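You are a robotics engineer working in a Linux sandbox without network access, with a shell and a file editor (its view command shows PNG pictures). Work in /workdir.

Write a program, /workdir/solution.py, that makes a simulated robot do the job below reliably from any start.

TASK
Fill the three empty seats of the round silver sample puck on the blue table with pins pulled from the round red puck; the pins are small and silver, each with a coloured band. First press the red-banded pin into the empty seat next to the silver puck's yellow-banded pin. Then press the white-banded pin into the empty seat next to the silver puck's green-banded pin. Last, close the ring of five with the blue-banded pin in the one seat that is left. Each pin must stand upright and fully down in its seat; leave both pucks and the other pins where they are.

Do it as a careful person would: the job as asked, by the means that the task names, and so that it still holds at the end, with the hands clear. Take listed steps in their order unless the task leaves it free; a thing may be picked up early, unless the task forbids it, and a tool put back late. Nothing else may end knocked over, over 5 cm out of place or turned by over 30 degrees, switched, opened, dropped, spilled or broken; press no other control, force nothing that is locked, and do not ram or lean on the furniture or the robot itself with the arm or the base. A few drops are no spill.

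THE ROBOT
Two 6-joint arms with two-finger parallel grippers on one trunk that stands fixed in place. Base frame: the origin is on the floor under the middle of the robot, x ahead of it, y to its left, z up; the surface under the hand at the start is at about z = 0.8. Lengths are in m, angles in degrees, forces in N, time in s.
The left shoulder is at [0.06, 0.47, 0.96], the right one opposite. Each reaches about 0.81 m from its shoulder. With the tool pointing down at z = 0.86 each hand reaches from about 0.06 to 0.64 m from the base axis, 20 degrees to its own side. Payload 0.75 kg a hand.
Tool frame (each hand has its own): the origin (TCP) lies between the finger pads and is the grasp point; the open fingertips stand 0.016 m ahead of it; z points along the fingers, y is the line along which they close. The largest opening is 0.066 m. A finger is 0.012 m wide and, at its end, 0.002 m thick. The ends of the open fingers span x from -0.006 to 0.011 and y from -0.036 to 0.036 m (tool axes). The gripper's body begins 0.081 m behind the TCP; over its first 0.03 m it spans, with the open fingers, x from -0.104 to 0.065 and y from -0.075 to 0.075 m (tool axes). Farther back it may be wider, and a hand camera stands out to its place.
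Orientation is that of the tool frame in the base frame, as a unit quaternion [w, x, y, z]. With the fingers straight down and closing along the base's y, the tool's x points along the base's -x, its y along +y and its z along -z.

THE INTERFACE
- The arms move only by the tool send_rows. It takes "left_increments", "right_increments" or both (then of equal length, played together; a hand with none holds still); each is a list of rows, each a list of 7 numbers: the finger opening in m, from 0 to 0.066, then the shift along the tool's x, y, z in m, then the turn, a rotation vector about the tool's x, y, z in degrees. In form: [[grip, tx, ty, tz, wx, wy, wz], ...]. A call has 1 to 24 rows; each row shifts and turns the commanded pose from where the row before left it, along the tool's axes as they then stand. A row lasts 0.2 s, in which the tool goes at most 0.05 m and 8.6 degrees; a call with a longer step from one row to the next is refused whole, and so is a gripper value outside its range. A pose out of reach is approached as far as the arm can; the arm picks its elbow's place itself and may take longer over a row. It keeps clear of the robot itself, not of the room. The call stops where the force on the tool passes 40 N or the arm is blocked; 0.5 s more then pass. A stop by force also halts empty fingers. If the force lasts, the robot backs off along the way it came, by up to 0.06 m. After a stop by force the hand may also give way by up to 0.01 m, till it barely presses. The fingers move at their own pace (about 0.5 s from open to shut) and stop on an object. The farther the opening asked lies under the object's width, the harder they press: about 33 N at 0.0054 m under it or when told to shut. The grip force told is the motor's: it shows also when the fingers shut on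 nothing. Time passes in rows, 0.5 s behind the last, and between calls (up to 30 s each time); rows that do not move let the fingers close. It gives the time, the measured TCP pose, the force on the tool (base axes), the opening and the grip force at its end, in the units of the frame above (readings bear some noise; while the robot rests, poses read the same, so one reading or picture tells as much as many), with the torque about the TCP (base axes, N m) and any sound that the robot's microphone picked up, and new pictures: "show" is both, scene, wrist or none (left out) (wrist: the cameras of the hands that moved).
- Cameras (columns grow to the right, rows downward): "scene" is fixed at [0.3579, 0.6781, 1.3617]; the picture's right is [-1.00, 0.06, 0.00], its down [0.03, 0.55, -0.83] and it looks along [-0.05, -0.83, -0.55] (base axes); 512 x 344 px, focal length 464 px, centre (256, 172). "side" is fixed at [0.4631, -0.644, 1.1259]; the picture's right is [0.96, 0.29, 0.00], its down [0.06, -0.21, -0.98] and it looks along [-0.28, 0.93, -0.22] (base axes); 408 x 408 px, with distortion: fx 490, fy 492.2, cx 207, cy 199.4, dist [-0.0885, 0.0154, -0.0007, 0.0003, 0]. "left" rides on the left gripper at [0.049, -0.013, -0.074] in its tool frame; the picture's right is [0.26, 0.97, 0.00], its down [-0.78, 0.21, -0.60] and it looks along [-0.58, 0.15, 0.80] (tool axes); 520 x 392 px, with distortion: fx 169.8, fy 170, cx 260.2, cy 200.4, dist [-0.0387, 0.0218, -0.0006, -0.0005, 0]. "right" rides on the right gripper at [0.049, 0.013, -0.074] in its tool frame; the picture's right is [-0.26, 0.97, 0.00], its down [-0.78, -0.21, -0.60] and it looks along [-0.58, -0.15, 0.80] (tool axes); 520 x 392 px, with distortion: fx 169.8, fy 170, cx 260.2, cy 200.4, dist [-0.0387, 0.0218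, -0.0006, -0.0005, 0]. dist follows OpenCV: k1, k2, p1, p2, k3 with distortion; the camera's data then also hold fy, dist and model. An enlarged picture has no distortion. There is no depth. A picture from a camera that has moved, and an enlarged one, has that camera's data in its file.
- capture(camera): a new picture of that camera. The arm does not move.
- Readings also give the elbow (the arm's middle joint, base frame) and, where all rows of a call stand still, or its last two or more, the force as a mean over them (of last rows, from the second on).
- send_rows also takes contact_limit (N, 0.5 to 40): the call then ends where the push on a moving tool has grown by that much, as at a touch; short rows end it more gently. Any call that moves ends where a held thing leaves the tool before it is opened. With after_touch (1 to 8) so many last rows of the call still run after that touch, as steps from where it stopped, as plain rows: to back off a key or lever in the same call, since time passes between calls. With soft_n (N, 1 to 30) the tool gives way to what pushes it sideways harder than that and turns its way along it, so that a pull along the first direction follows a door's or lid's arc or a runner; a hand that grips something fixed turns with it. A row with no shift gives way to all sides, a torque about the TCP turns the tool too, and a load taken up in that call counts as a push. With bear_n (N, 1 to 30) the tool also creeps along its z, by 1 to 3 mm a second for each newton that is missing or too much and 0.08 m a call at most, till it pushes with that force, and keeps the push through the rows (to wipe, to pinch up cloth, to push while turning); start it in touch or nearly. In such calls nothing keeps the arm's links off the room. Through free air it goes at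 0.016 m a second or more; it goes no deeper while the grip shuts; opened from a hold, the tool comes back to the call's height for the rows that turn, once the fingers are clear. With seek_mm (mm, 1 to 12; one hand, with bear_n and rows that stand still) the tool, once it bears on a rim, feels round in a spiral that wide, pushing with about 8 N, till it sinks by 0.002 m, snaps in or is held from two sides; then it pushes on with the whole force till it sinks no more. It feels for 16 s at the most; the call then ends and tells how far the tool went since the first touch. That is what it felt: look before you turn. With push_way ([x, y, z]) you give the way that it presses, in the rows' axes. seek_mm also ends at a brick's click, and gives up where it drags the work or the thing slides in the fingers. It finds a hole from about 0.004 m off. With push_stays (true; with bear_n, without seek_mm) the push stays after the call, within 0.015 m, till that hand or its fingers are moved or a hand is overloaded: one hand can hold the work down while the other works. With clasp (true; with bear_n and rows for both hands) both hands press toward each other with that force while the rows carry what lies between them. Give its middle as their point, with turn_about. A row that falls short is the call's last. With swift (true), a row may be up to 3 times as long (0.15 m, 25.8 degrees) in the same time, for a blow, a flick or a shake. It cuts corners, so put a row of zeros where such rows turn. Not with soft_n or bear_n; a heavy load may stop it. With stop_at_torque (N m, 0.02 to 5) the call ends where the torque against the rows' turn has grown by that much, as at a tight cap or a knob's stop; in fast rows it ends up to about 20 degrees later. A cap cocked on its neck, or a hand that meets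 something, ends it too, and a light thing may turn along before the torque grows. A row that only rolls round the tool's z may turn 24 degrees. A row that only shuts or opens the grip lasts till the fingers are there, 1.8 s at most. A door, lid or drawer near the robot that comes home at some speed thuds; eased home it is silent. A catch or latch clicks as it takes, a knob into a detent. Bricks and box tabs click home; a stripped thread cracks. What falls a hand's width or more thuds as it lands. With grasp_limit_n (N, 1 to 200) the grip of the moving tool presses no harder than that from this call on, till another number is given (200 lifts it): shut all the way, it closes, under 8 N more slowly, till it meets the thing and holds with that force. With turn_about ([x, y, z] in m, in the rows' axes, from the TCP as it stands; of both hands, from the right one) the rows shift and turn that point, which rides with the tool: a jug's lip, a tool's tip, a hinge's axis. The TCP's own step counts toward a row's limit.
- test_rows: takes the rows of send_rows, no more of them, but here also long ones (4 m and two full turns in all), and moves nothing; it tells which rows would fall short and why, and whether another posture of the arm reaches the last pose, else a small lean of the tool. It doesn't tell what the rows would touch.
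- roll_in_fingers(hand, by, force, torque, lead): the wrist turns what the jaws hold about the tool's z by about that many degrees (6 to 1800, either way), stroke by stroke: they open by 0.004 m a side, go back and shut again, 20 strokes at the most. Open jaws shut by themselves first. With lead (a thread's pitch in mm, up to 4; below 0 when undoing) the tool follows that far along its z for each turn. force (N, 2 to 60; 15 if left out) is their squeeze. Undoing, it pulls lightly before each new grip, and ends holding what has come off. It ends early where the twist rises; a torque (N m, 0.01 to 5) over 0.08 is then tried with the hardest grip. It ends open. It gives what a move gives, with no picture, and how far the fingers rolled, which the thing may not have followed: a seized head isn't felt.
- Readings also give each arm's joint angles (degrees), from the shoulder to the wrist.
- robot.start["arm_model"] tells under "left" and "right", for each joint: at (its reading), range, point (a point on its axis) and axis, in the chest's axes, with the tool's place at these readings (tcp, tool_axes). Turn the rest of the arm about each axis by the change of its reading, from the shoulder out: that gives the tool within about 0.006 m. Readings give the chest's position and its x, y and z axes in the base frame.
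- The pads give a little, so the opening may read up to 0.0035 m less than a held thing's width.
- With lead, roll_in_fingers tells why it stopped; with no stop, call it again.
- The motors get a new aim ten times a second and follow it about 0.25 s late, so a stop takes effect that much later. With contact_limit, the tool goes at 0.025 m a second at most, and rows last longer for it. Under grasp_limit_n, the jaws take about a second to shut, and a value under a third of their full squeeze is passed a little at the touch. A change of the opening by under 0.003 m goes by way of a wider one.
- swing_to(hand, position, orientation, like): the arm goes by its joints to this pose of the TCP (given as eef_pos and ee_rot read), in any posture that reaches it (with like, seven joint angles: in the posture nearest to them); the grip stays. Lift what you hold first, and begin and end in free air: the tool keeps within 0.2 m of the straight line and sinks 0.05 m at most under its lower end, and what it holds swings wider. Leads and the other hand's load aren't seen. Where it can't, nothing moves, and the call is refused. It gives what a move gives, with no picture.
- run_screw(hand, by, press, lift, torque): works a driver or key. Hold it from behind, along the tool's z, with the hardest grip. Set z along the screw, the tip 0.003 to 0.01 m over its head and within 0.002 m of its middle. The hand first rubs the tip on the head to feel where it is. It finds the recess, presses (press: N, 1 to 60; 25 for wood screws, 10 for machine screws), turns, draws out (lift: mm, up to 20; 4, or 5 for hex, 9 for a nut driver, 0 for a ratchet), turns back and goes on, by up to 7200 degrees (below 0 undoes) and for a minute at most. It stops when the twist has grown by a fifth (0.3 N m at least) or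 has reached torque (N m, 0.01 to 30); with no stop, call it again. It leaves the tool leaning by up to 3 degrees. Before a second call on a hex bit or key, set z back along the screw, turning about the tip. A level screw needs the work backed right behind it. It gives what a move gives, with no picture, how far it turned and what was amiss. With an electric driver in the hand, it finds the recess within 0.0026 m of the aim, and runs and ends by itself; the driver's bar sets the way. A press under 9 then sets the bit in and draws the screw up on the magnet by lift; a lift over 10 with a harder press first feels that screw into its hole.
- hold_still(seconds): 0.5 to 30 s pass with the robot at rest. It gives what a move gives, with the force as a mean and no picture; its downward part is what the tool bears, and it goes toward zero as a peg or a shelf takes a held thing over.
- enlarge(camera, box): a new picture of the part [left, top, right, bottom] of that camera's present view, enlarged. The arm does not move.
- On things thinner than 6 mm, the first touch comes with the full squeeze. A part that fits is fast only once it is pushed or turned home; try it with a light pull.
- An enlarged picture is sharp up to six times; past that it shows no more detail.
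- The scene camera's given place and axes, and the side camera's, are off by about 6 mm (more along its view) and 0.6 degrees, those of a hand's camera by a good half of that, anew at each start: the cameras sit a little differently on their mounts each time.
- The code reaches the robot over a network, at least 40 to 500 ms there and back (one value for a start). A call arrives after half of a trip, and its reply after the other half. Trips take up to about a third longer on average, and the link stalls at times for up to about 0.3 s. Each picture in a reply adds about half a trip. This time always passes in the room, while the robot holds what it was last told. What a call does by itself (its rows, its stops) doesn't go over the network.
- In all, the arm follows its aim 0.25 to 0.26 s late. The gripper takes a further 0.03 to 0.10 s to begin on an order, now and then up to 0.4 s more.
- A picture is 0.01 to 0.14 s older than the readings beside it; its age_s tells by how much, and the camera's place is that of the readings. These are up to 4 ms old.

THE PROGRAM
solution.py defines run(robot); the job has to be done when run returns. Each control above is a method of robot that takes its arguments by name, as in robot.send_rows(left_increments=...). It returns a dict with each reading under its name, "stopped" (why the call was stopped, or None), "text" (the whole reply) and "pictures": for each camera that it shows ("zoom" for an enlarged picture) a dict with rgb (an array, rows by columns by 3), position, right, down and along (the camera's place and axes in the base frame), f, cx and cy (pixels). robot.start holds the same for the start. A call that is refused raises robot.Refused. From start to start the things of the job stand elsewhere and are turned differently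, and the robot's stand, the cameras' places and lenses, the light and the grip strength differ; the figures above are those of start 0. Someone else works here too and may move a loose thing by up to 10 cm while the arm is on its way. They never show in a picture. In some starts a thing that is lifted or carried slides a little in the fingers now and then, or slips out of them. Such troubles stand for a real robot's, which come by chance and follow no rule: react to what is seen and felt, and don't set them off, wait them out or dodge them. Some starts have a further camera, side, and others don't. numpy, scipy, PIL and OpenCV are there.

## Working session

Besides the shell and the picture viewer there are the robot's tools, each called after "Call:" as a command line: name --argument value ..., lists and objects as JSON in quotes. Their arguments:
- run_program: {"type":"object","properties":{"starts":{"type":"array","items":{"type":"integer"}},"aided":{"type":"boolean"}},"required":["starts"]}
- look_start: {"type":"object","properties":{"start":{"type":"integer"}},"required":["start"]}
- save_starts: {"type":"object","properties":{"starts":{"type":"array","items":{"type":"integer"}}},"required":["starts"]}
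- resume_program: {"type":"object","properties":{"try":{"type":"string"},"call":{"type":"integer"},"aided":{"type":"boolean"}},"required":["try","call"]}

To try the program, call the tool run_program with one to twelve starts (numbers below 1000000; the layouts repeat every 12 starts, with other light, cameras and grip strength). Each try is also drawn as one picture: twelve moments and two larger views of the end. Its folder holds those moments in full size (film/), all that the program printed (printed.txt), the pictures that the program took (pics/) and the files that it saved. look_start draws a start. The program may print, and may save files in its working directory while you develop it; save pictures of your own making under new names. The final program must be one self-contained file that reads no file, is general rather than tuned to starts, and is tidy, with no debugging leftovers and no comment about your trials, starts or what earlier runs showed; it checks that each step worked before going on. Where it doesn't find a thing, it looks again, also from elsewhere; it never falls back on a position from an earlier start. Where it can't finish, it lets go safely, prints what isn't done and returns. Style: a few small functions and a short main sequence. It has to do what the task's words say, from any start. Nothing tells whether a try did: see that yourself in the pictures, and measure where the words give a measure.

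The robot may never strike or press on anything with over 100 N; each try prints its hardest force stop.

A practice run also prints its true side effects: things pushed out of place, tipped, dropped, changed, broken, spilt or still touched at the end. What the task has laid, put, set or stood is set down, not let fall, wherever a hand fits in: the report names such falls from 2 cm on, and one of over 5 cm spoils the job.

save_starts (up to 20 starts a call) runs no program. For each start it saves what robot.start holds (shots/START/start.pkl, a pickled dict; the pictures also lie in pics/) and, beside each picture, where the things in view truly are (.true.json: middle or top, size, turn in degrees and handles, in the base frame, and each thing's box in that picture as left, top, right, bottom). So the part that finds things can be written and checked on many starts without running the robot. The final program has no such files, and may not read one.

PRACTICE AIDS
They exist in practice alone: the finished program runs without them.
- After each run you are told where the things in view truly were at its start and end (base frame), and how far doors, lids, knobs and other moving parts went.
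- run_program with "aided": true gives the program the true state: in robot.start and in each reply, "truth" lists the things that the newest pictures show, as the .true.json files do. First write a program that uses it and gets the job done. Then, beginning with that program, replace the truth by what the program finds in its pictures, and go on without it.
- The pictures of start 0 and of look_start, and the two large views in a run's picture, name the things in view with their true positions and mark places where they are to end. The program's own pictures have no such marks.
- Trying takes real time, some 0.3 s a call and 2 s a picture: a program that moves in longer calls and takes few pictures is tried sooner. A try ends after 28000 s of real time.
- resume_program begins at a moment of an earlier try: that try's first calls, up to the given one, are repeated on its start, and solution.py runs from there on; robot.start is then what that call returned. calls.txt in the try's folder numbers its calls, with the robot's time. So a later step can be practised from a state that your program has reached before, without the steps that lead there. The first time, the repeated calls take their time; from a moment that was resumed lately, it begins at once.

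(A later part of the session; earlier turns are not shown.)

View /workdir/pics/m_scene.png

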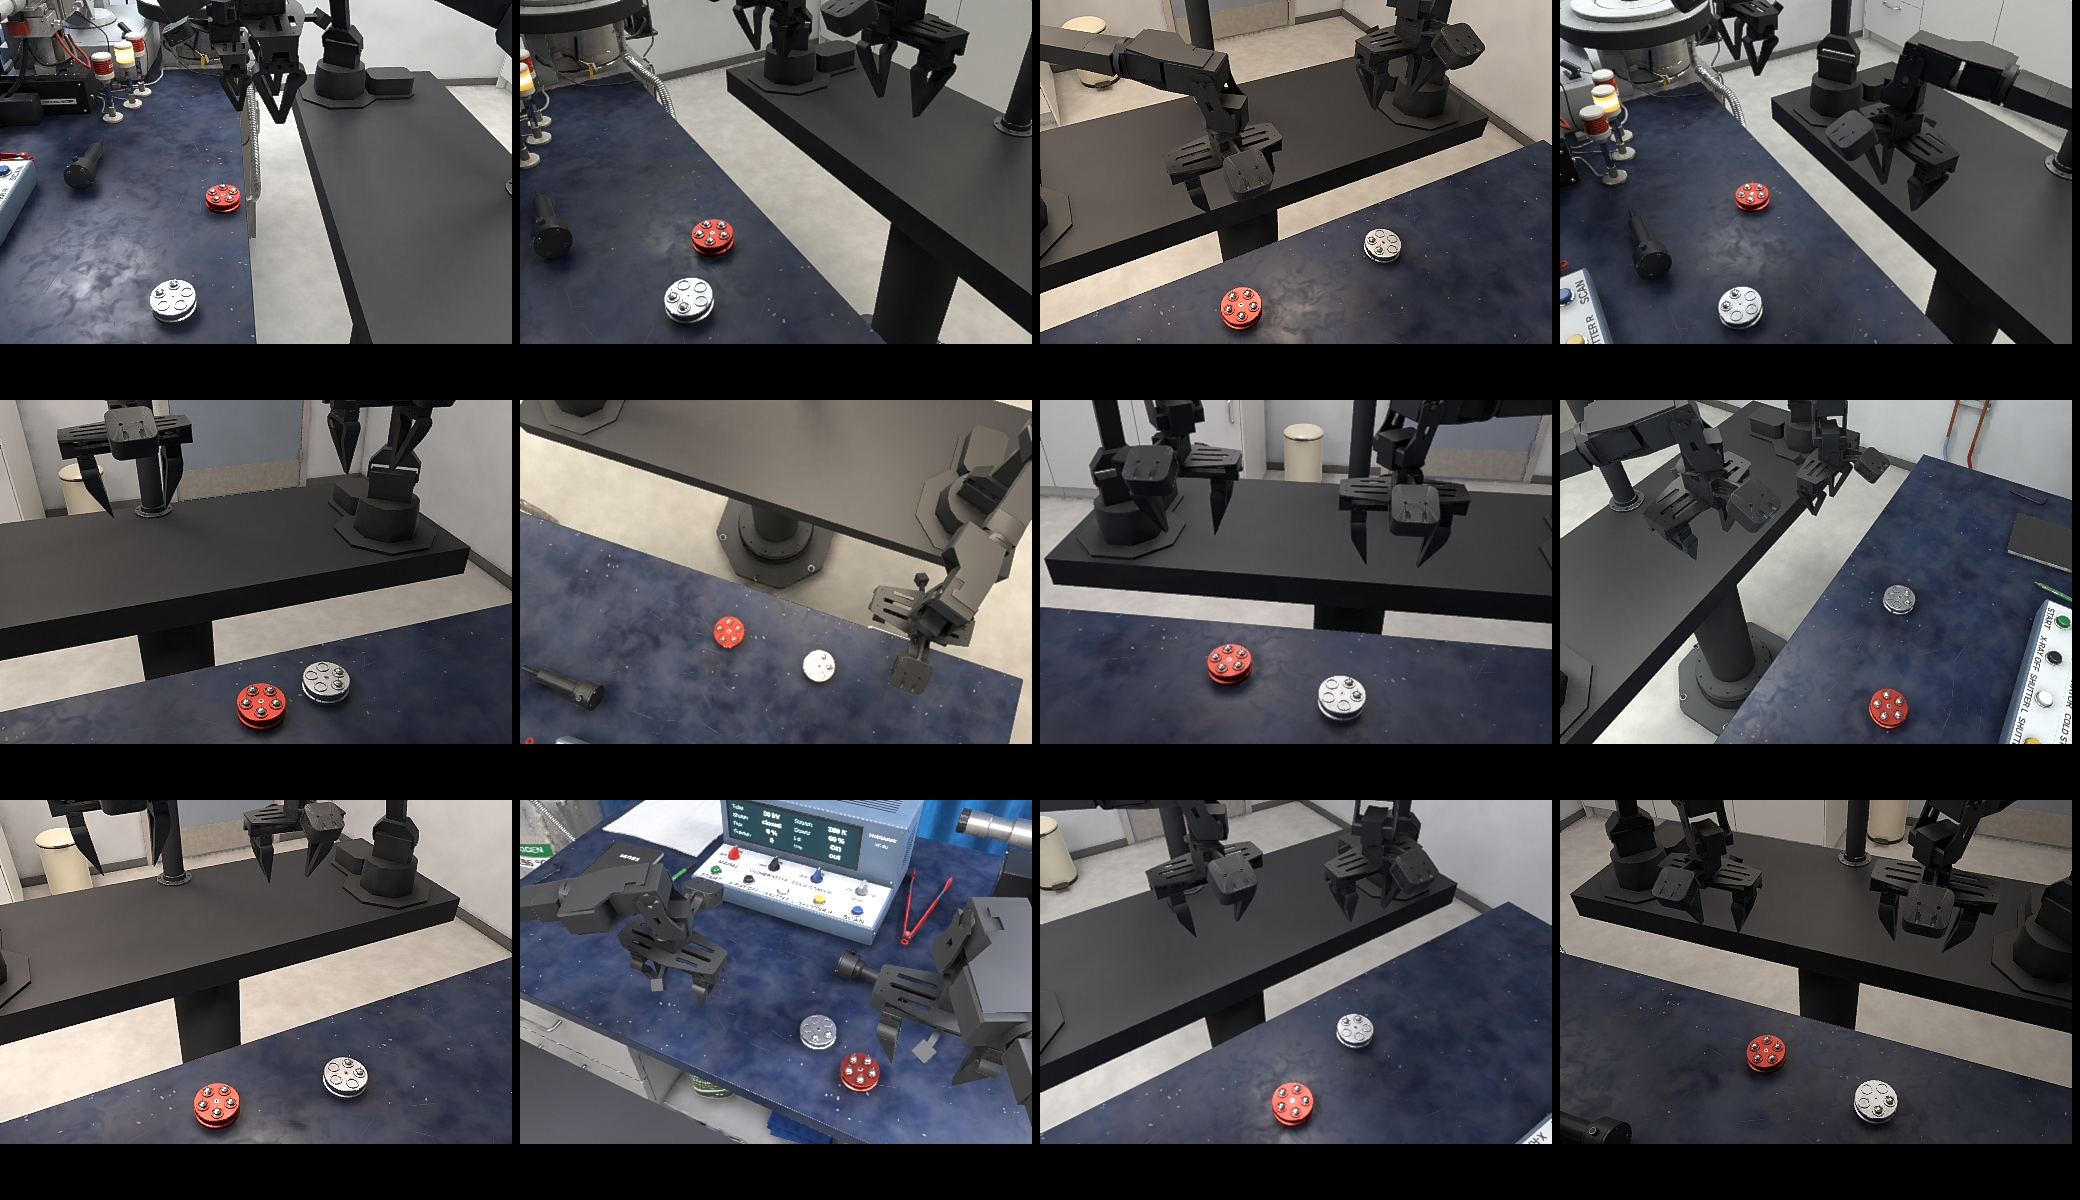

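View /workdir/pics/m_right.png

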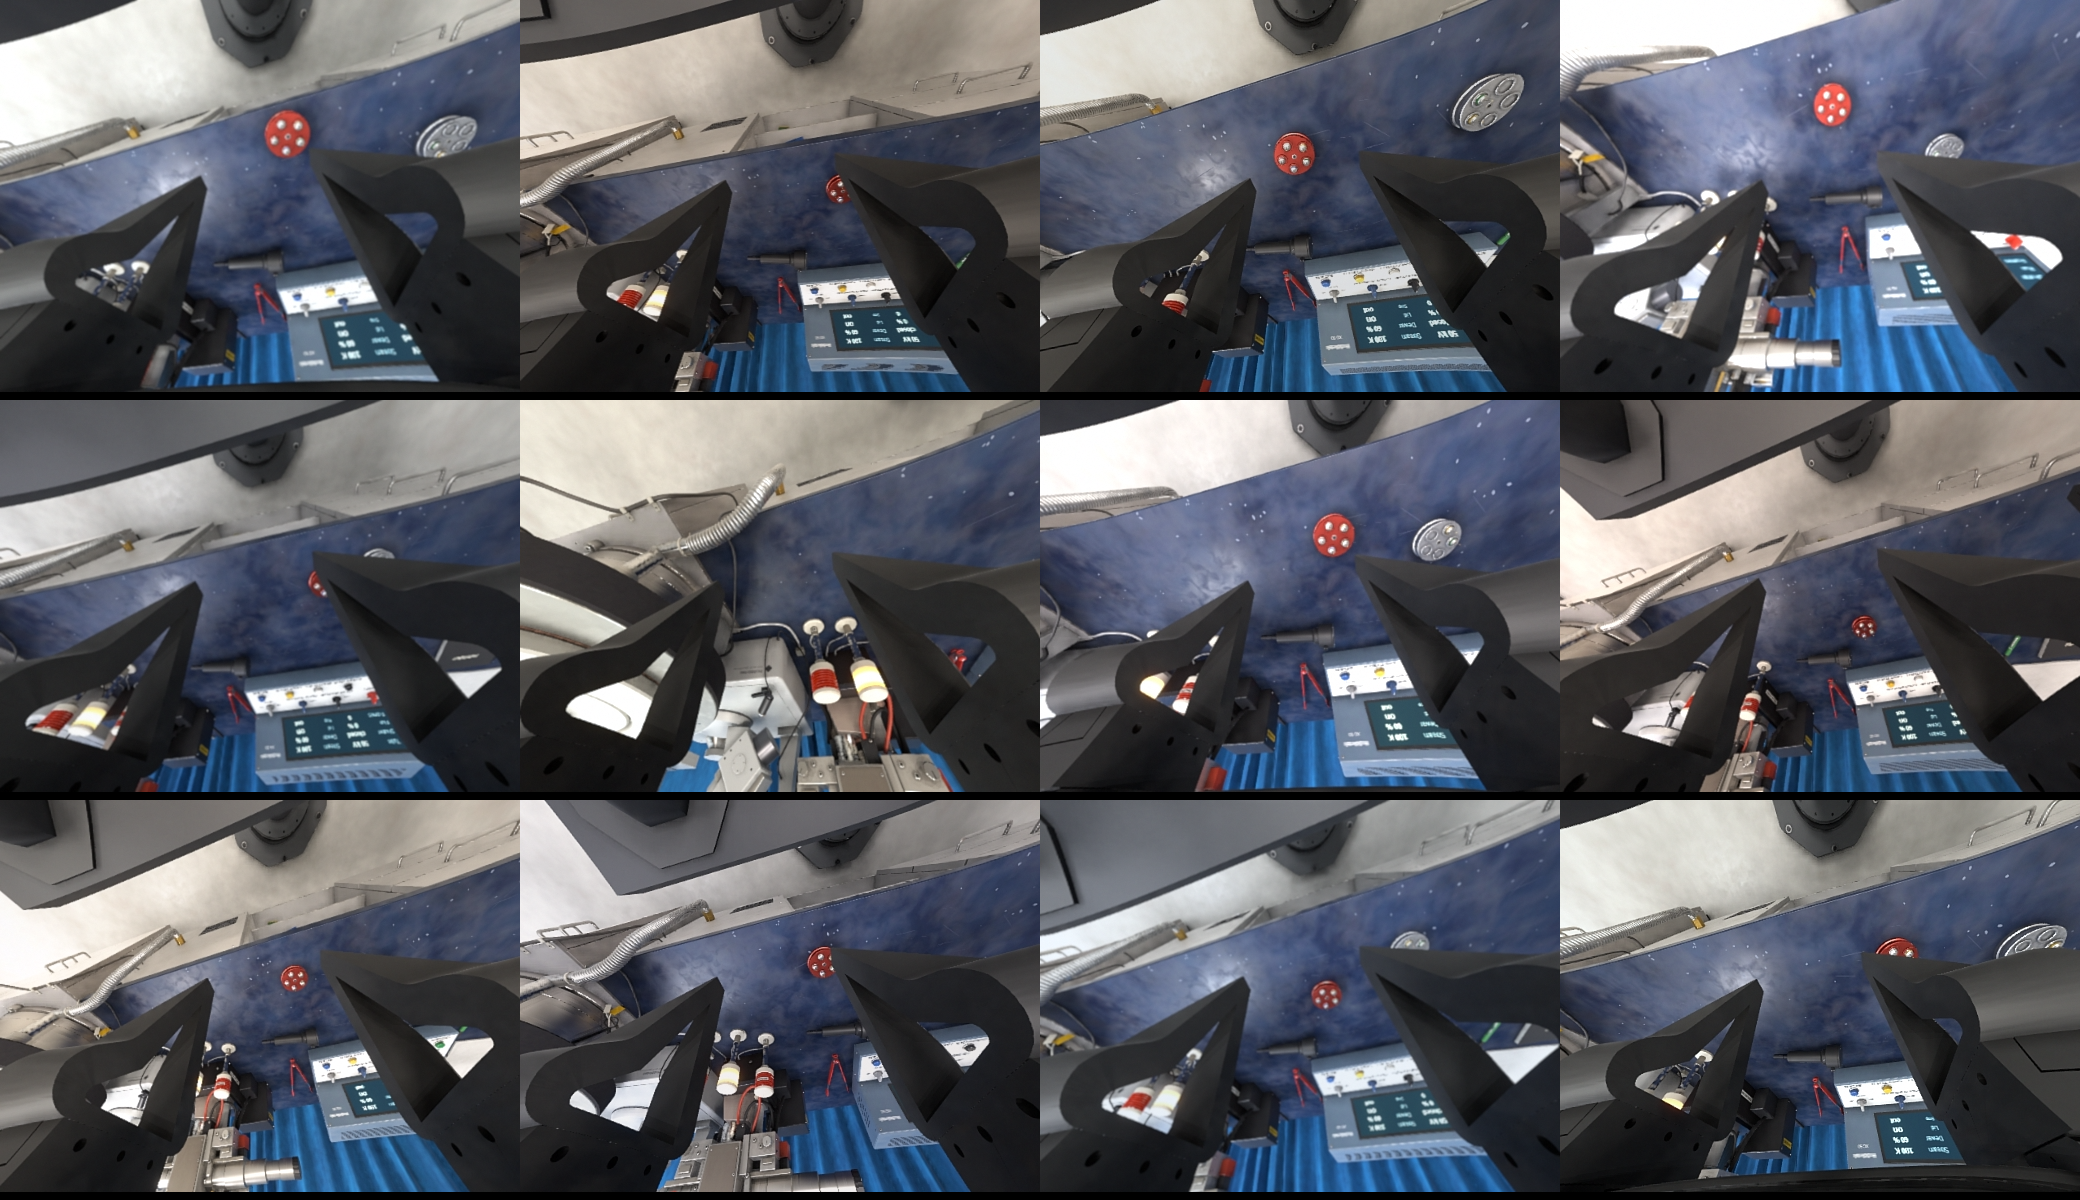

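```bash
cd /workdir; mkdir -p dev; cat > dev/lib0.py <<'E'
import numpy as np, pickle, cv2
from scipy.spatial.transform import Rotation as Rot
np.set_printoptions(precision=4, suppress=True, linewidth=200)
LOG=[]
def rec(tag,r):
    LOG.append((tag,r)); return r
def dump():
    pickle.dump(LOG,open('log.pkl','wb'))
def pose(r,h):
    q=r[h+'_ee_rot']
    return np.array(r[h+'_eef_pos'],float), Rot.from_quat([q[1],q[2],q[3],q[0]]).as_matrix()
DOWN=np.diag([-1.,1.,-1.])
def yawR(a): return Rot.from_euler('z',a,degrees=True).as_matrix()@DOWN
class Arm:
    def __init__(s,robot,h):
        s.robot=robot; s.h=h; s.r=robot.start
        s.cp,s.cR=pose(s.r,h); s.g=0.066
    def rows(s,p,R,g,step=0.03,ang=7):
        rv=Rot.from_matrix(s.cR.T@R).as_rotvec(degrees=True)
        n=int(max(1,np.ceil(np.linalg.norm(p-s.cp)/step),np.ceil(np.linalg.norm(rv)/ang)))
        d=(p-s.cp)/n; out=[]; C=s.cR.copy()
        for i in range(n):
            out.append([g,*map(float,C.T@d),*map(float,rv/n)]); C=C@Rot.from_rotvec(rv/n,degrees=True).as_matrix()
        return out
    def go(s,p,R=None,g=None,step=0.03,still=0,tag='go',**kw):
        p=np.array(p,float); R=s.cR if R is None else R; g=s.g if g is None else g
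        rows=s.rows(p,R,g,step)+[[g,0,0,0,0,0,0]]*still
        for i in range(0,len(rows),24):
            s.r=rec(tag,s.robot.send_rows(**{s.h+'_increments':rows[i:i+24]},**kw))
        s.cp,s.cR,s.g=p,R,g
        mp,mR=pose(s.r,s.h)
        print(tag,s.h,'t',s.r['time'],'cmd',p,'err mm',(mp-p)*1000,'rot',Rot.from_matrix(mR@R.T).as_rotvec(degrees=True).round(2),'F',s.r[s.h+'_force'],'gap',s.r[s.h+'_finger_gap'],s.r[s.h+'_grasp_force'],s.r['stopped'])
        return s.r
def proj(pic,P):
    d=np.atleast_2d(P)-pic['position']
    c=np.c_[d@pic['right'],d@pic['down'],d@pic['along']]
    K=np.array([[pic['f'],0,pic['cx']],[0,pic.get('fy',pic['f']),pic['cy']],[0,0,1]])
    return cv2.projectPoints(c,np.zeros(3),np.zeros(3),K,np.array(pic.get('dist',np.zeros(5)),float))[0][:,0]
def thing(T,name,near=None):
    L=[np.array(t.get('centre',t.get('top'))) for t in T if t['name']==name]
    if near is not None: L.sort(key=lambda p:np.linalg.norm(p-near))
    return L[0]
E
cat > dev/e1.py <<'E'
def run(robot):
    T=robot.start['truth']
    red=thing(T,'red sample puck'); sil=thing(T,'silver sample puck')
    A=Arm(robot,'right')
    r=rec('z',robot.enlarge(camera='scene',box=[190,170,260,225]))
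    print(r['text']); print({k:v for k,v in r['pictures']['zoom'].items() if k!='rgb'},r['pictures']['zoom']['rgb'].shape)
    for c in (red,sil):
        A.go(c+[0,0,0.12],DOWN,show='wrist')
        for z in (0.08,0.05):
            r=A.go(c+[0,0,z],DOWN,show='wrist')
            u,v=proj(r['pictures']['right'],c+[0,0,0.015])[0]
            w=65
            r=rec('zoom',robot.enlarge(camera='right',box=[int(u-w),int(v-w*.75),int(u+w),int(v+w*.75)]))
            print(r['text']); print({k:v for k,v in r['pictures']['zoom'].items() if k!='rgb'},r['pictures']['zoom']['rgb'].shape)
        A.go(c+[0,0,0.05],DOWN,g=0.02,still=3,show='both')
        r=rec('zoom',robot.enlarge(camera='right',box=[217,150,303,236]))
        print({k:v for k,v in r['pictures']['zoom'].items() if k!='rgb'},r['pictures']['zoom']['rgb'].shape)
        A.go(c+[0,0,0.12],DOWN,g=0.066)
    print(A.r['text']); print(A.r.keys())
    dump()
E
cat dev/lib0.py dev/e1.py > solution.py
```

```text
(no output)
```

Call:
run_program --starts '[0]' --aided true

```text
start 0: the program crashed; ended at 16 s after 12 calls; force stops 0; side effects: none; picture: runs/002_start0/film.png
truly, at the start (base frame, m): red sample pin middle [0.37, -0.071, 0.831], turned -90.0 degrees; seat of the silver sample puck top [0.456, 0.213, 0.822], turned -90.0 degrees; white sample pin middle [0.35, -0.056, 0.831], turned -90.0 degrees; seat of the silver sample puck top [0.424, 0.19, 0.822], turned -90.0 degrees; blue sample pin middle [0.39, -0.056, 0.831], turned -90.0 degrees; seat of the silver sample puck top [0.432, 0.213, 0.822], turned -90.0 degrees; yellow sample pin middle [0.358, -0.033, 0.831], turned -90.0 degrees; green sample pin middle [0.382, -0.033, 0.831], turned -90.0 degrees; red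 sample puck middle [0.37, -0.05, 0.812], turned -90.0 degrees; green sample pin middle [0.444, 0.175, 0.831], turned -90.0 degrees; yellow sample pin middle [0.464, 0.19, 0.831], turned -90.0 degrees; silver sample puck middle [0.444, 0.196, 0.812], turned -90.0 degrees; tool head middle [0.655, -0.204, 0.825], turned 147.0 degrees
truly, at the end (base frame, m): red sample pin middle [0.37, -0.071, 0.831], turned -90.0 degrees; seat of the silver sample puck top [0.456, 0.213, 0.822], turned -90.0 degrees; white sample pin middle [0.35, -0.056, 0.831], turned -90.0 degrees; seat of the silver sample puck top [0.424, 0.19, 0.822], turned -90.0 degrees; blue sample pin middle [0.39, -0.056, 0.831], turned -90.0 degrees; seat of the silver sample puck top [0.432, 0.213, 0.822], turned -90.0 degrees; green sample pin middle [0.382, -0.033, 0.831], turned -90.0 degrees; yellow sample pin middle [0.358, -0.033, 0.831], turned -90.0 degrees; red sample puck middle [0.37, -0.05, 0.812], turned -90.0 degrees; green sample pin middle [0.444, 0.175, 0.831], turned -90.0 degrees; yellow sample pin middle [0.464, 0.19, 0.831], turned -90.0 degrees; silver sample puck middle [0.444, 0.196, 0.812], turned -90.0 degrees; tool head middle [0.655, -0.204, 0.825], turned 147.0 degrees; right shutter button middle [0.788, -0.01, 0.863], slid to -0.0 (shut 0.0, open 0.003); left shutter button middle [0.788, 0.08, 0.863], slid to -0.0 (shut 0.0, open 0.003); scan button middle [0.788, -0.1, 0.863], slid to -0.0 (shut 0.0, open 0.003)
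truly, parts that move: right shutter button slides from 0 (shut) to 3 (open) mm: -0 at the start, -0 to -0 on the way, -0 at the end; scan button slides from 0 (shut) to 3 (open) mm: -0 at the start, -0 to -0 on the way, -0 at the end; left shutter button slides from 0 (shut) to 3 (open) mm: -0 at the start, -0 to -0 on the way, -0 at the end
5, 'age_s': 0.092} (344, 512, 3)
go right t 2.4 cmd [ 0.37  -0.05   0.932] err mm [-0.7 -3.3  6.9] rot [-0.11  0.    0.23] F [-11.4, -17.3, -1.7] gap 0.0658 0.1 None
go right t 4.0 cmd [ 0.37  -0.05   0.892] err mm [ 2.5  1.8 10.5] rot [ 0.46 -0.46  0.34] F [2.3, 1.6, 5.7] gap 0.0658 0.1 None
3.94 times; it has an f, cx and cy of its own
{'position': array([ 0.3239, -0.0361,  0.9753]), 'right': array([0.2509, 0.968 , 0.0105]), 'down': array([ 0.7724, -0.2067,  0.6006]), 'along': array([ 0.5835, -0.1425, -0.7995]), 'f': 669.4, 'cx': 276.4, 'cy': 430.6, 'age_s': 0.055} (392, 520, 3)
go right t 6.1 cmd [ 0.37  -0.05   0.862] err mm [2.6 1.8 8.9] rot [ 0.46 -0.46  0.34] F [1.3, 2.1, 5.9] gap 0.0658 0.0 None
3.95 times; it has an f, cx and cy of its own
{'position': array([ 0.3238, -0.0363,  0.9437]), 'right': array([0.2505, 0.968 , 0.0116]), 'down': array([ 0.7718, -0.207 ,  0.6012]), 'along': array([ 0.5844, -0.1417, -0.799 ]), 'f': 670.7, 'cx': 280.5, 'cy': 375.1, 'age_s': 0.025} (392, 520, 3)
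go right t 9.1 cmd [ 0.37  -0.05   0.862] err mm [2.2 1.2 6.4] rot [ 0.46 -0.46 -0.11] F [2.5, 2.2, 5.4] gap 0.0197 0.0 None
{'position': array([ 0.3235, -0.0366,  0.9416]), 'right': array([0.2569, 0.9664, 0.0096]), 'down': array([ 0.7708, -0.2109,  0.6012]), 'along': array([ 0.5831, -0.1471, -0.7991]), 'f': 770.0, 'cx': 260.6, 'cy': 229.3, 'age_s': 0.054} (392, 520, 3)
go right t 11.8 cmd [ 0.37  -0.05   0.932] err mm [ -0.3  -2.5 -20.1] rot [-1.72  1.03 -0.11] F [0.8, 0.6, -7.8] gap 0.066 0.0 None
go right t 13.8 cmd [0.444 0.196 0.932] err mm [ -53.8 -185.8    9.6] rot [ 1.03 -1.03 -0.11] F [-2.2, -3.2, 2.0] gap 0.066 0.0 None
go right t 15.4 cmd [0.444 0.196 0.892] err mm [ -57.5 -190.6  -21.7] rot [-2.29  1.26  0.  ] F [21.9, 32.0, -0.2] gap 0.066 0.1 None
Traceback (most recent call last):
  File "solution.py", line 55, in run
    r=rec('zoom',robot.enlarge(camera='right',box=[int(u-w),int(v-w*.75),int(u+w),int(v+w*.75)]))
                 ~~~~~~~~~~~~~^^^^^^^^^^^^^^^^^^^^^^^^^^^^^^^^^^^^^^^^^^^^^^^^^^^^^^^^^^^^^^^^^^
Refused: 623 is not a number from 0 to 520
```

```bash
cd /workdir; ls runs/002_start0 runs/002_start0/pics runs/002_start0/film; cat runs/002_start0/calls.txt; head -c 1500 runs/002_start0/printed.txt
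```

```text
runs/002_start0:
calls.txt
film
film.png
pics
printed.txt
solution.py

runs/002_start0/film:
00_0s.png
01_0s.png
02_7s.png
03_7s.png
04_7s.png
05_9s.png
06_9s.png
07_16s.png
08_16s.png
09_16s.png
10_16s.png
11_16s.png

runs/002_start0/pics:
000_left.json
000_left.png
000_right.json
000_right.png
000_scene.json
000_scene.png
000_side.json
000_side.png
001_zoom.json
001_zoom.png
002_right.json
002_right.png
003_right.json
003_right.png
004_zoom.json
004_zoom.png
005_right.json
005_right.png
007_zoom.json
007_zoom.png
008_right.json
008_right.png
008_scene.json
008_scene.png
009_zoom.json
009_zoom.png
011_right.json
011_right.png
012_right.json
012_right.png
1 0.3 s enlarge
2 2.4 s send_rows
3 4.0 s send_rows
4 4.6 s enlarge
5 6.1 s send_rows
6 6.8 s enlarge
7 9.1 s send_rows
8 10.0 s enlarge
9 11.8 s send_rows
10 13.8 s send_rows
11 15.4 s send_rows
6.25 times; it has an f, cx and cy of its own
{'position': array([0.3579, 0.6781, 1.3617]), 'right': array([-0.9982,  0.0604,  0.    ]), 'down': array([ 0.0333,  0.5503, -0.8343]), 'along': array([-0.0504, -0.8328, -0.5513]), 'f': 2900.0, 'cx': 449.9, 'cy': 12.5, 'age_s': 0.092} (344, 512, 3)
go right t 2.4 cmd [ 0.37  -0.05   0.932] err mm [-0.7 -3.3  6.9] rot [-0.11  0.    0.23] F [-11.4, -17.3, -1.7] gap 0.0658 0.1 None
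go right t 4.0 cmd [ 0.37  -0.05   0.892] err mm [ 2.5  1.8 10.5] rot [ 0.46 -0.46  0.34] F [2.3, 1.6, 5.7] gap 0.0658 0.1 None
3.94 times; it has an f, cx and cy of its own
{'position': array([ 0.3239, -0.0361,  0.9753]), 'right': array([0.2509, 0.968 , 0.0105]), 'down': array([ 0.7724, -0.2067,  0.6006]), 'along': array([ 0.5835, -0.1425, -0.7995]), 'f': 669.4, 'cx': 276.4, 'cy': 430.6, 'age_s': 0.055} (392, 520, 3)
go right t 6.1 cmd [ 0.37  -0.05   0.862] err mm [2.6 1.8 8.9] rot [ 0.46 -0.46  0.34] F [1.3, 2.1, 5.9] gap 0.0658 0.0 None
3.95 times; it has an f, cx and cy of its own
{'position': array([ 0.3238, -0.0363,  0.9437]), 'right': array([0.2505, 0.968 , 0.0116]), 'down': array([ 0.7718, -0.207 ,  0.6012]), 'along': array([ 0.5844, -0.1417, -0.799 ]), 'f': 670.7, 'cx': 280.5, 'cy': 375.1, 'age_s': 0.025} (392, 520, 3)
go right t 9.1 cmd [ 0.37  -0.05   0.862] err mm [2.2 1.2 6.4] rot [ 0.46 -0.46 -0.11] F [2.5, 2.2, 5.4] gap 0.0197 0.0 None
{'position': array([ 0.3235, -0.0366,  0.9416]), 'right': array([0.2569, 0.9664, 0.0096]), 'down': array([ 
```

View /workdir/runs/002_start0/film.png

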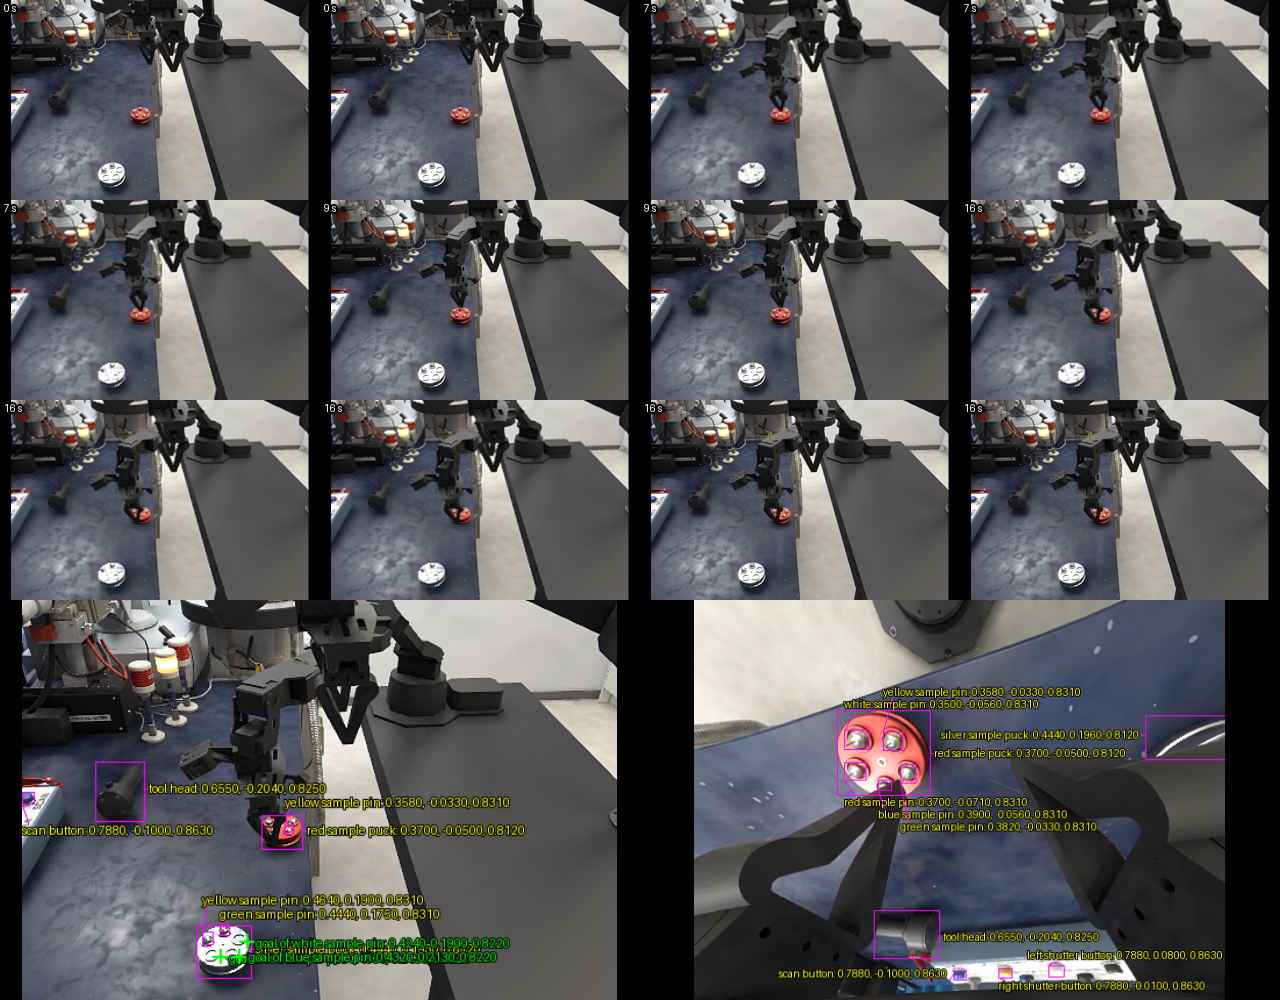

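```bash
cd /workdir; cat > dev/mont.py <<'E'
import sys
from PIL import Image, ImageDraw
def mont(files,out,cols=3,scale=1.0):
    ims=[Image.open(f).convert('RGB') if isinstance(f,str) else Image.fromarray(f) for f in files]
    ims=[i.resize((int(i.width*scale),int(i.height*scale)),Image.LANCZOS) for i in ims]
    w=max(i.width for i in ims);h=max(i.height for i in ims)
    W=Image.new('RGB',(w*min(cols,len(ims)),h*((len(ims)+cols-1)//cols)))
    for k,im in enumerate(ims):
        if isinstance(files[k],str): ImageDraw.Draw(im).text((3,3),files[k].split('/')[-1],fill=(255,255,0))
        W.paste(im,(w*(k%cols),h*(k//cols)))
    W.save(out)
if __name__=='__main__':
    mont(sys.argv[4:],sys.argv[1],int(sys.argv[2]),float(sys.argv[3]))
E
P=runs/002_start0/pics; python3 dev/mont.py pics/a.png 3 1.25 $P/001_zoom.png $P/003_right.png $P/004_zoom.png $P/007_zoom.png $P/008_right.png $P/009_zoom.png
```

```text
(no output)
```

View /workdir/pics/a.png

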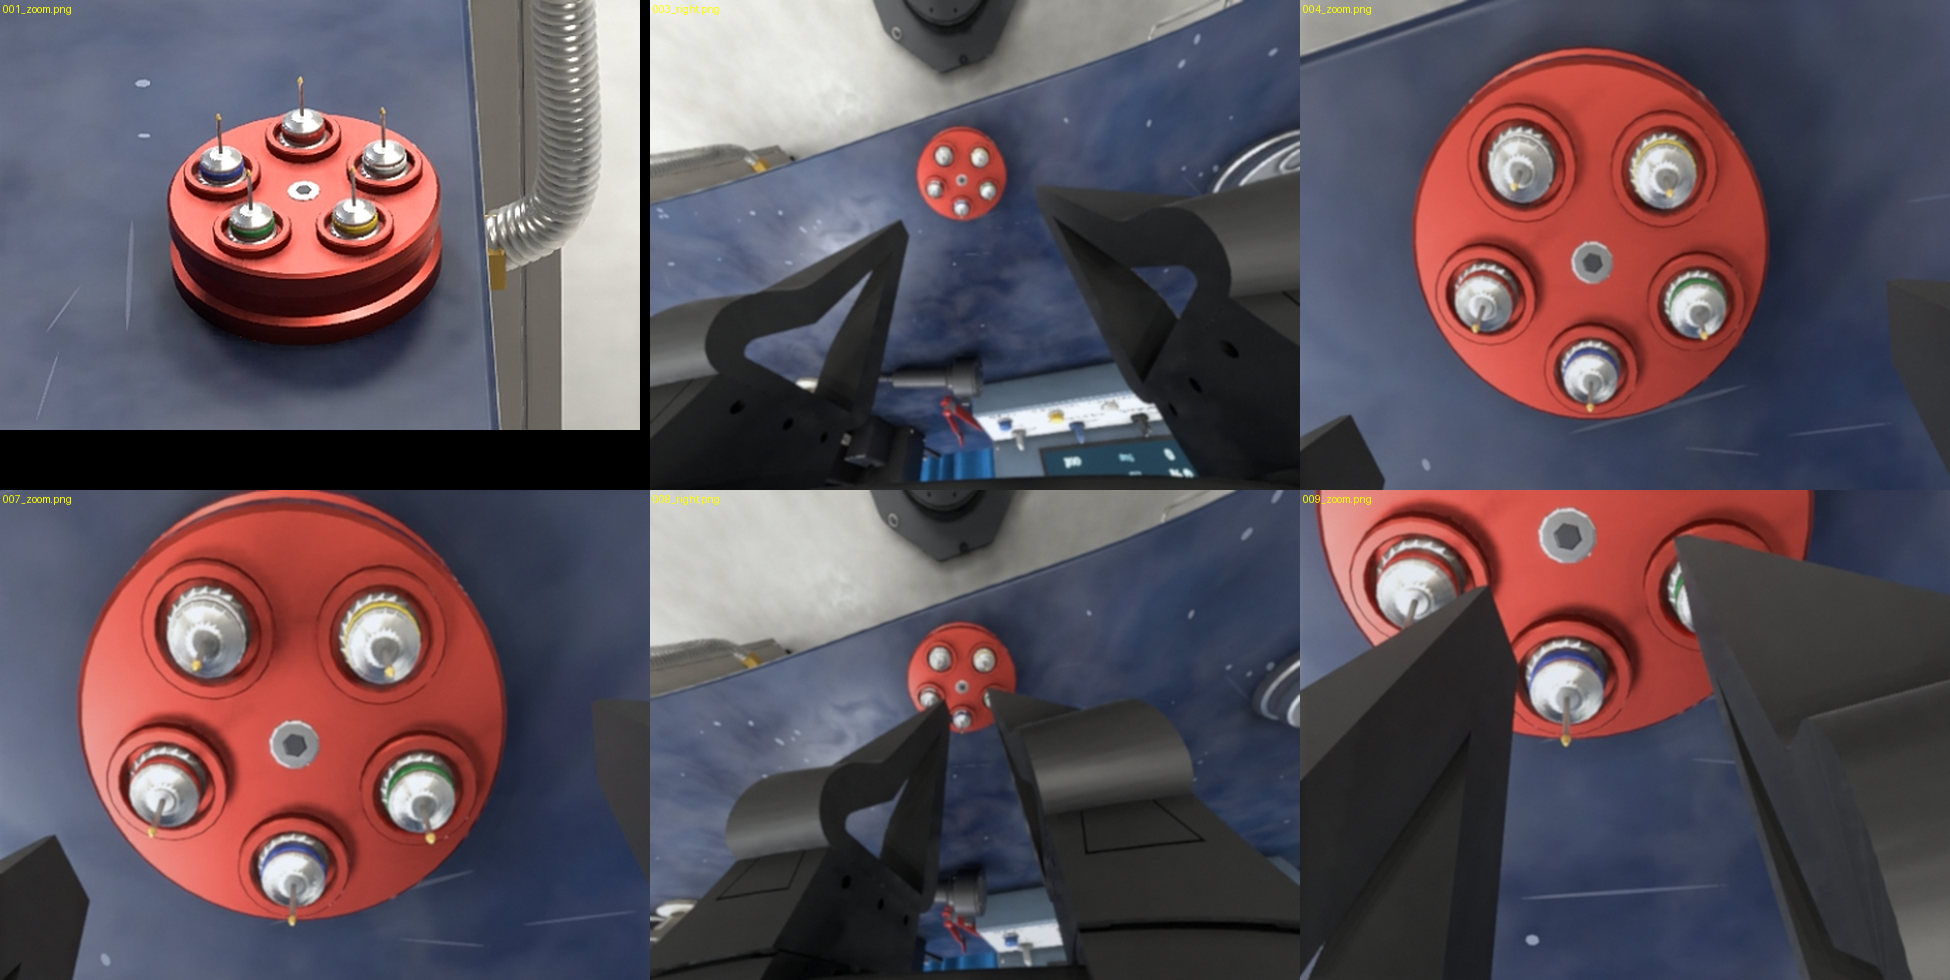

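```bash
cd /workdir; cat >> dev/lib0.py <<'E'
J6=[0,1,3,4,5,6]
class Kin:
    def __init__(s,start,h):
        m=start['arm_model'][h]; c=np.array(start['chest position']); A=np.array(start['chest axes']).T
        s.q0=np.radians(np.array(m['at'])[J6]); s.pt=np.array(m['point'])[J6]@A.T+c
        ax=np.array(m['axis'])[J6]@A.T; s.ax=ax/np.linalg.norm(ax,axis=1)[:,None]
        s.p0=A@np.array(m['tcp'])+c; s.R0=Rot.from_matrix(A@np.array(m['tool_axes']).T).as_matrix()
    def fk(s,q):
        R=np.eye(3); t=np.zeros(3); P=[];X=[]
        for a,p,d in zip(s.ax,s.pt,q-s.q0):
            P.append(R@p+t); X.append(R@a)
            Q=Rot.from_rotvec(a*d).as_matrix(); t=R@(p-Q@p)+t; R=R@Q
        p=R@s.p0+t
        J=np.array([np.r_[np.cross(x,p-o),x] for x,o in zip(X,P)]).T
        return p,R@s.R0,J
    def ik(s,p,R,q):
        q=q.copy()
        for _ in range(60):
            a,B,J=s.fk(q); e=np.r_[p-a,Rot.from_matrix(R@B.T).as_rotvec()]
            if np.abs(e).max()<1e-7: break
            d=np.linalg.solve(J.T@J+1e-7*np.eye(6),J.T@e); q+=d*min(1,0.3/np.abs(d).max())
        return q
def joints(r,h): return np.radians(np.array(r[h+'_joint angles'])[J6])
def tiltR(h,p,th):
    sh=np.array([0.06,0.47 if h=='left' else -0.47]); az=np.degrees(np.arctan2(p[1]-sh[1],p[0]-sh[0]))
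    return Rot.from_euler('z',az,degrees=True).as_matrix()@Rot.from_euler('y',-th,degrees=True).as_matrix()@DOWN
def zoom(robot,cam,pic,P,w,tag='zoom'):
    u,v=proj(pic,P)[0]; H,W=pic['rgb'].shape[:2]; hh=w*H/W
    u=np.clip(u,w,W-w); v=np.clip(v,hh,H-hh)
    return rec(tag,robot.enlarge(camera=cam,box=[int(u-w),int(v-hh),int(u+w),int(v+hh)]))
E
cat > dev/e2.py <<'E'
def run(robot):
    T=robot.start['truth']; rec('start',robot.start)
    red=thing(T,'red sample puck'); sil=thing(T,'silver sample puck')
    h='left'
    B=Arm(robot,'right'); B.go([0.3,-0.42,1.05])
    A=Arm(robot,h); K=Kin(robot.start,h)
    def jr():
        qm=K.ik(*pose(A.r,h),joints(A.r,h)); qc=K.ik(A.cp,A.cR,qm)
        print('    q',np.degrees(qm).round(2),'read-fk',np.degrees(joints(A.r,h)-qm).round(2),'cmd-q',np.degrees(qc-qm).round(2),'tau',(K.fk(qm)[2].T@np.r_[A.r[h+'_force'],A.r[h+'_torque']]).round(2))
        LOG.append(('cmd',(A.cp.copy(),A.cR.copy())))
    c=sil; R=tiltR(h,c,30)
    A.go(c+[0,0,0.14],R,g=0.025,still=3); jr()
    p=c+[0,0,0.07]
    A.go(p,R); jr()
    for i in range(3):
        A.go(p,R); jr()
    for ax in (2,0,1):
        for sg in (1,-1,-1,1):
            for i in range(6):
                p=p+np.eye(3)[ax]*0.002*sg
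                A.go(p,R,still=1); jr()
    dump()
E
cat dev/lib0.py dev/e2.py > solution.py
```

```text
(no output)
```

Call:
run_program --starts '[0]' --aided true

```text
start 0: the program ran to its end; ended at 112 s after 78 calls; force stops 0; side effects: none; picture: runs/003_start0/film.png
truly, at the start (base frame, m): red sample pin middle [0.37, -0.071, 0.831], turned -90.0 degrees; seat of the silver sample puck top [0.456, 0.213, 0.822], turned -90.0 degrees; white sample pin middle [0.35, -0.056, 0.831], turned -90.0 degrees; seat of the silver sample puck top [0.424, 0.19, 0.822], turned -90.0 degrees; blue sample pin middle [0.39, -0.056, 0.831], turned -90.0 degrees; seat of the silver sample puck top [0.432, 0.213, 0.822], turned -90.0 degrees; yellow sample pin middle [0.358, -0.033, 0.831], turned -90.0 degrees; green sample pin middle [0.382, -0.033, 0.831], turned -90.0 degrees; red sample puck middle [0.37, -0.05, 0.812], turned -90.0 degrees; green sample pin middle [0.444, 0.175, 0.831], turned -90.0 degrees; yellow sample pin middle [0.464, 0.19, 0.831], turned -90.0 degrees; silver sample puck middle [0.444, 0.196, 0.812], turned -90.0 degrees; tool head middle [0.655, -0.204, 0.825], turned 147.0 degrees
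truly, at the end (base frame, m): red sample pin middle [0.37, -0.071, 0.831], turned -90.0 degrees; seat of the silver sample puck top [0.456, 0.213, 0.822], turned -90.0 degrees; white sample pin middle [0.35, -0.056, 0.831], turned -90.0 degrees; seat of the silver sample puck top [0.424, 0.19, 0.822], turned -90.0 degrees; blue sample pin middle [0.39, -0.056, 0.831], turned -90.0 degrees; seat of the silver sample puck top [0.432, 0.213, 0.822], turned -90.0 degrees; yellow sample pin middle [0.464, 0.19, 0.831], turned -90.0 degrees; green sample pin middle [0.444, 0.175, 0.831], turned -90.0 degrees; silver sample puck middle [0.444, 0.196, 0.812], turned -90.0 degrees; green sample pin middle [0.382, -0.033, 0.831], turned -90.0 degrees; yellow sample pin middle [0.358, -0.033, 0.831], turned -90.0 degrees; red sample puck middle [0.37, -0.05, 0.812], turned -90.0 degrees; x-ray off button middle [0.788, 0.17, 0.863], slid to -0.0 (shut 0.0, open 0.003); x-ray start button middle [0.788, 0.26, 0.863], slid to -0.0 (shut 0.0, open 0.003); x-ray lamp middle [0.614, -0.5, 0.885], turned -90.0 degrees; left shutter button middle [0.788, 0.08, 0.863], slid to -0.0 (shut 0.0, open 0.003)
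truly, parts that move: yellow cable tag turns from -70 (shut) to 70 (open) degrees: 0 at the start, 0 to 0 on the way, 0 at the end; x-ray off button slides from 0 (shut) to 3 (open) mm: -0 at the start, -0 to -0 on the way, -0 at the end; x-ray start button slides from 0 (shut) to 3 (open) mm: -0 at the start, -0 to -0 on the way, -0 at the end; left shutter button slides from 0 (shut) to 3 (open) mm: -0 at the start, -0 to -0 on the way, -0 at the end; table top drawer slides from 0 (shut) to 340 (open) mm: 0 at the start, 0 to 0 on the way, 0 at the end
 4.31 -0.03  1.89  0.01]
go left t 102.1 cmd [0.444 0.186 0.882] err mm [-0.2  2.   1.4] rot [-0.33 -0.22 -0.01] F [-9.1, 8.9, 0.4] gap 0.0248 0.1 None
    q [ 36.48  14.9  111.73  -0.92  23.05   1.7 ] read-fk [-0.08  0.   -0.03  0.32  0.15 -0.3 ] cmd-q [ 0.29  0.46 -0.54 -0.65  0.46  0.78] tau [-0.86  0.4   3.91 -0.08  1.76  0.04]
go left t 103.4 cmd [0.444 0.184 0.882] err mm [-0.8  1.6  1.5] rot [-0.27 -0.12 -0.12] F [-7.2, 6.1, 0.5] gap 0.0248 0.1 None
    q [ 36.79  15.06 111.41  -1.15  23.33   2.08] read-fk [ 0.01 -0.06  0.09  0.15 -0.13 -0.08] cmd-q [ 0.22  0.48 -0.5  -0.72  0.29  0.88] tau [-0.27  0.09  2.74  0.01  1.19  0.02]
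go left t 104.8 cmd [0.444 0.186 0.882] err mm [-0.7 -0.6  1.5] rot [-0.27 -0.12 -0.12] F [-2.9, 2.4, 1.1] gap 0.0248 0.0 None
    q [ 36.81  15.09 111.36  -1.17  23.35   2.11] read-fk [-0.01 -0.09  0.04  0.17 -0.15 -0.11] cmd-q [-0.04  0.27 -0.17 -0.4   0.16  0.37] tau [-0.11 -0.45  0.73 -0.01  0.32  0.01]
go left t 106.3 cmd [0.444 0.188 0.882] err mm [-0.6 -2.3  1.4] rot [-0.37 -0.09 -0.15] F [0.7, -1.8, 1.2] gap 0.0248 0.1 None
    q [ 36.71  15.08 111.42  -0.78  23.27   1.69] read-fk [-0.01  0.02  0.08 -0.02 -0.07  0.11] cmd-q [-0.18  0.1   0.06 -0.5   0.13  0.3 ] tau [ 0.54 -0.72 -1.    0.02 -0.43 -0.06]
go left t 107.8 cmd [0.444 0.19  0.882] err mm [-0.3 -2.2  0.2] rot [-0.36  0.06 -0.02] F [4.0, -6.2, 1.1] gap 0.0248 0.0 None
    q [ 36.42  15.09 111.63  -0.42  23.16   1.27] read-fk [-0.02  0.01 -0.03  0.02  0.04 -0.07] cmd-q [-0.14 -0.1   0.13 -0.54  0.13  0.23] tau [ 1.27 -1.11 -2.85  0.17 -1.35 -0.03]
go left t 109.2 cmd [0.444 0.192 0.882] err mm [-1.6 -1.3 -2.1] rot [ 0.03  0.43 -0.07] F [6.0, -5.3, -0.1] gap 0.0248 0.0 None
    q [ 36.21  15.07 111.99  -0.28  23.35   0.87] read-fk [-0.01  0.03  0.01  0.18 -0.15 -0.17] cmd-q [-0.18 -0.26  0.05 -0.38 -0.16  0.14] tau [ 0.37 -0.38 -2.58  0.01 -1.17 -0.04]
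go left t 110.5 cmd [0.444 0.194 0.882] err mm [-1.1 -2.  -2.7] rot [ 0.03  0.43 -0.07] F [6.9, -6.3, -0.9] gap 0.0248 0.0 None
    q [ 36.01  15.09 112.11  -0.02  23.21   0.45] read-fk [-0.11 -0.09 -0.01  0.22 -0.01 -0.35] cmd-q [-0.22 -0.45  0.21 -0.32 -0.12  0.05] tau [ 0.52 -0.18 -2.84  0.01 -1.38 -0.06]
go left t 112.0 cmd [0.444 0.196 0.882] err mm [-0.8 -2.  -3.2] rot [ 0.06  0.54 -0.08] F [7.4, -6.6, -0.6] gap 0.0248 0.2 None
    q [ 35.71  15.03 112.28   0.43  23.21  -0.21] read-fk [-0.01 -0.03  0.02  0.17 -0.01 -0.19] cmd-q [-0.18 -0.57  0.32 -0.46 -0.22  0.21] tau [ 0.52 -0.28 -3.07  0.02 -1.42 -0.05]
```

```bash
cd /workdir; ls runs/003_start0; cat > dev/an1.py <<'E'
exec(open('dev/lib0.py').read())
import sys
L=pickle.load(open(sys.argv[1]+'/log.pkl','rb')); h='left'
K=Kin(L[0][1],h); rows=[]
for (t,r),(t2,c) in zip(L,L[1:]):
    if t2=='cmd':
        qm=joints(r,h); qc=K.ik(*c,qm); p,R=pose(r,h)
        tau=K.fk(qm)[2].T@np.r_[r[h+'_force'],r[h+'_torque']]
        rows.append(np.r_[c[0]*1000,p*1000,np.degrees(qc),np.degrees(qm),tau,(K.fk(qm)[0]-p)*1000])
D=np.array(rows); np.save('dev/d1.npy',D)
print(D[:6,-3:])
try:
    import matplotlib; matplotlib.use('Agg'); import matplotlib.pyplot as plt
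    f,a=plt.subplots(4,3,figsize=(18,13)); a=a.ravel()
    for i in range(3): a[i].plot(D[1:,i],'.-'); a[i].plot(D[1:,3+i],'.-')
    for i in range(6): a[3+i].plot(D[1:,6+i],'.-'); a[3+i].plot(D[1:,12+i],'.-')
    for i in range(3): a[9+i].plot((D[1:,6+i]-D[1:,12+i]),D[1:,18+i],'.')
    plt.tight_layout(); plt.savefig('pics/a.png',dpi=80)
except ImportError as e: print(e)
E
python3 dev/an1.py runs/003_start0
```

```text
calls.txt
film
film.png
log.pkl
pics
printed.txt
solution.py
[[ 0.0525  0.1811  0.1198]
 [-0.1851  0.1804 -0.5067]
 [ 0.0521  0.0921 -0.0982]
 [ 0.1521 -0.0079  0.3018]
 [ 0.1521 -0.2079  0.8018]
 [ 0.1018 -0.1597  0.2019]]
No module named 'matplotlib'
```

```bash
cd /workdir; cat > dev/plot.py <<'E'
import numpy as np, cv2
COL=[(200,0,0),(0,0,220),(0,150,0),(180,0,180),(0,150,150),(120,120,0)]
def panel(series,title='',w=520,h=260,line=True):
    im=np.full((h,w,3),255,np.uint8)
    S=[(np.arange(len(s)),np.asarray(s)) if not isinstance(s,tuple) else s for s in series]
    X=np.concatenate([s[0] for s in S]);Y=np.concatenate([s[1] for s in S])
    x0,x1,y0,y1=X.min(),X.max()+1e-9,Y.min(),Y.max()+1e-9
    f=lambda x,y:(int(55+(x-x0)/(x1-x0)*(w-65)),int(h-20-(y-y0)/(y1-y0)*(h-40)))
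    for y in np.linspace(y0,y1,5):
        cv2.line(im,f(x0,y),f(x1,y),(220,220,220)); cv2.putText(im,f'{y:.2f}',(0,f(x0,y)[1]),0,0.4,(0,0,0))
    for x in np.linspace(x0,x1,5): cv2.putText(im,f'{x:.2f}',(f(x,y0)[0]-30,h-4),0,0.4,(0,0,0))
    for k,(x,y) in enumerate(S):
        P=[f(a,b) for a,b in zip(x,y)]
        if line: cv2.polylines(im,[np.array(P)],False,COL[k%6],1,cv2.LINE_AA)
        for p in P: cv2.circle(im,p,2,COL[k%6],-1)
    cv2.putText(im,title,(60,12),0,0.5,(0,0,0)); return im
def grid(P,cols,out):
    while len(P)%cols: P.append(np.full_like(P[0],255))
    cv2.imwrite(out,np.vstack([np.hstack(P[i:i+cols]) for i in range(0,len(P),cols)])[:,:,::-1])
E
python3 -c "
import sys; sys.path.insert(0,'dev')
from plot import *
D=np.load('dev/d1.npy')[1:]
P=[panel([D[:,i],D[:,3+i]],'xyz'[i]) for i in range(3)]+[panel([D[:,6+i],D[:,12+i]],f'q{i}') for i in range(6)]+[panel([(D[:,6+i]-D[:,12+i],D[:,18+i])],f'tau{i}',line=False) for i in range(3)]
grid(P,3,'pics/a.png')
"
```

```text
(no output)
```

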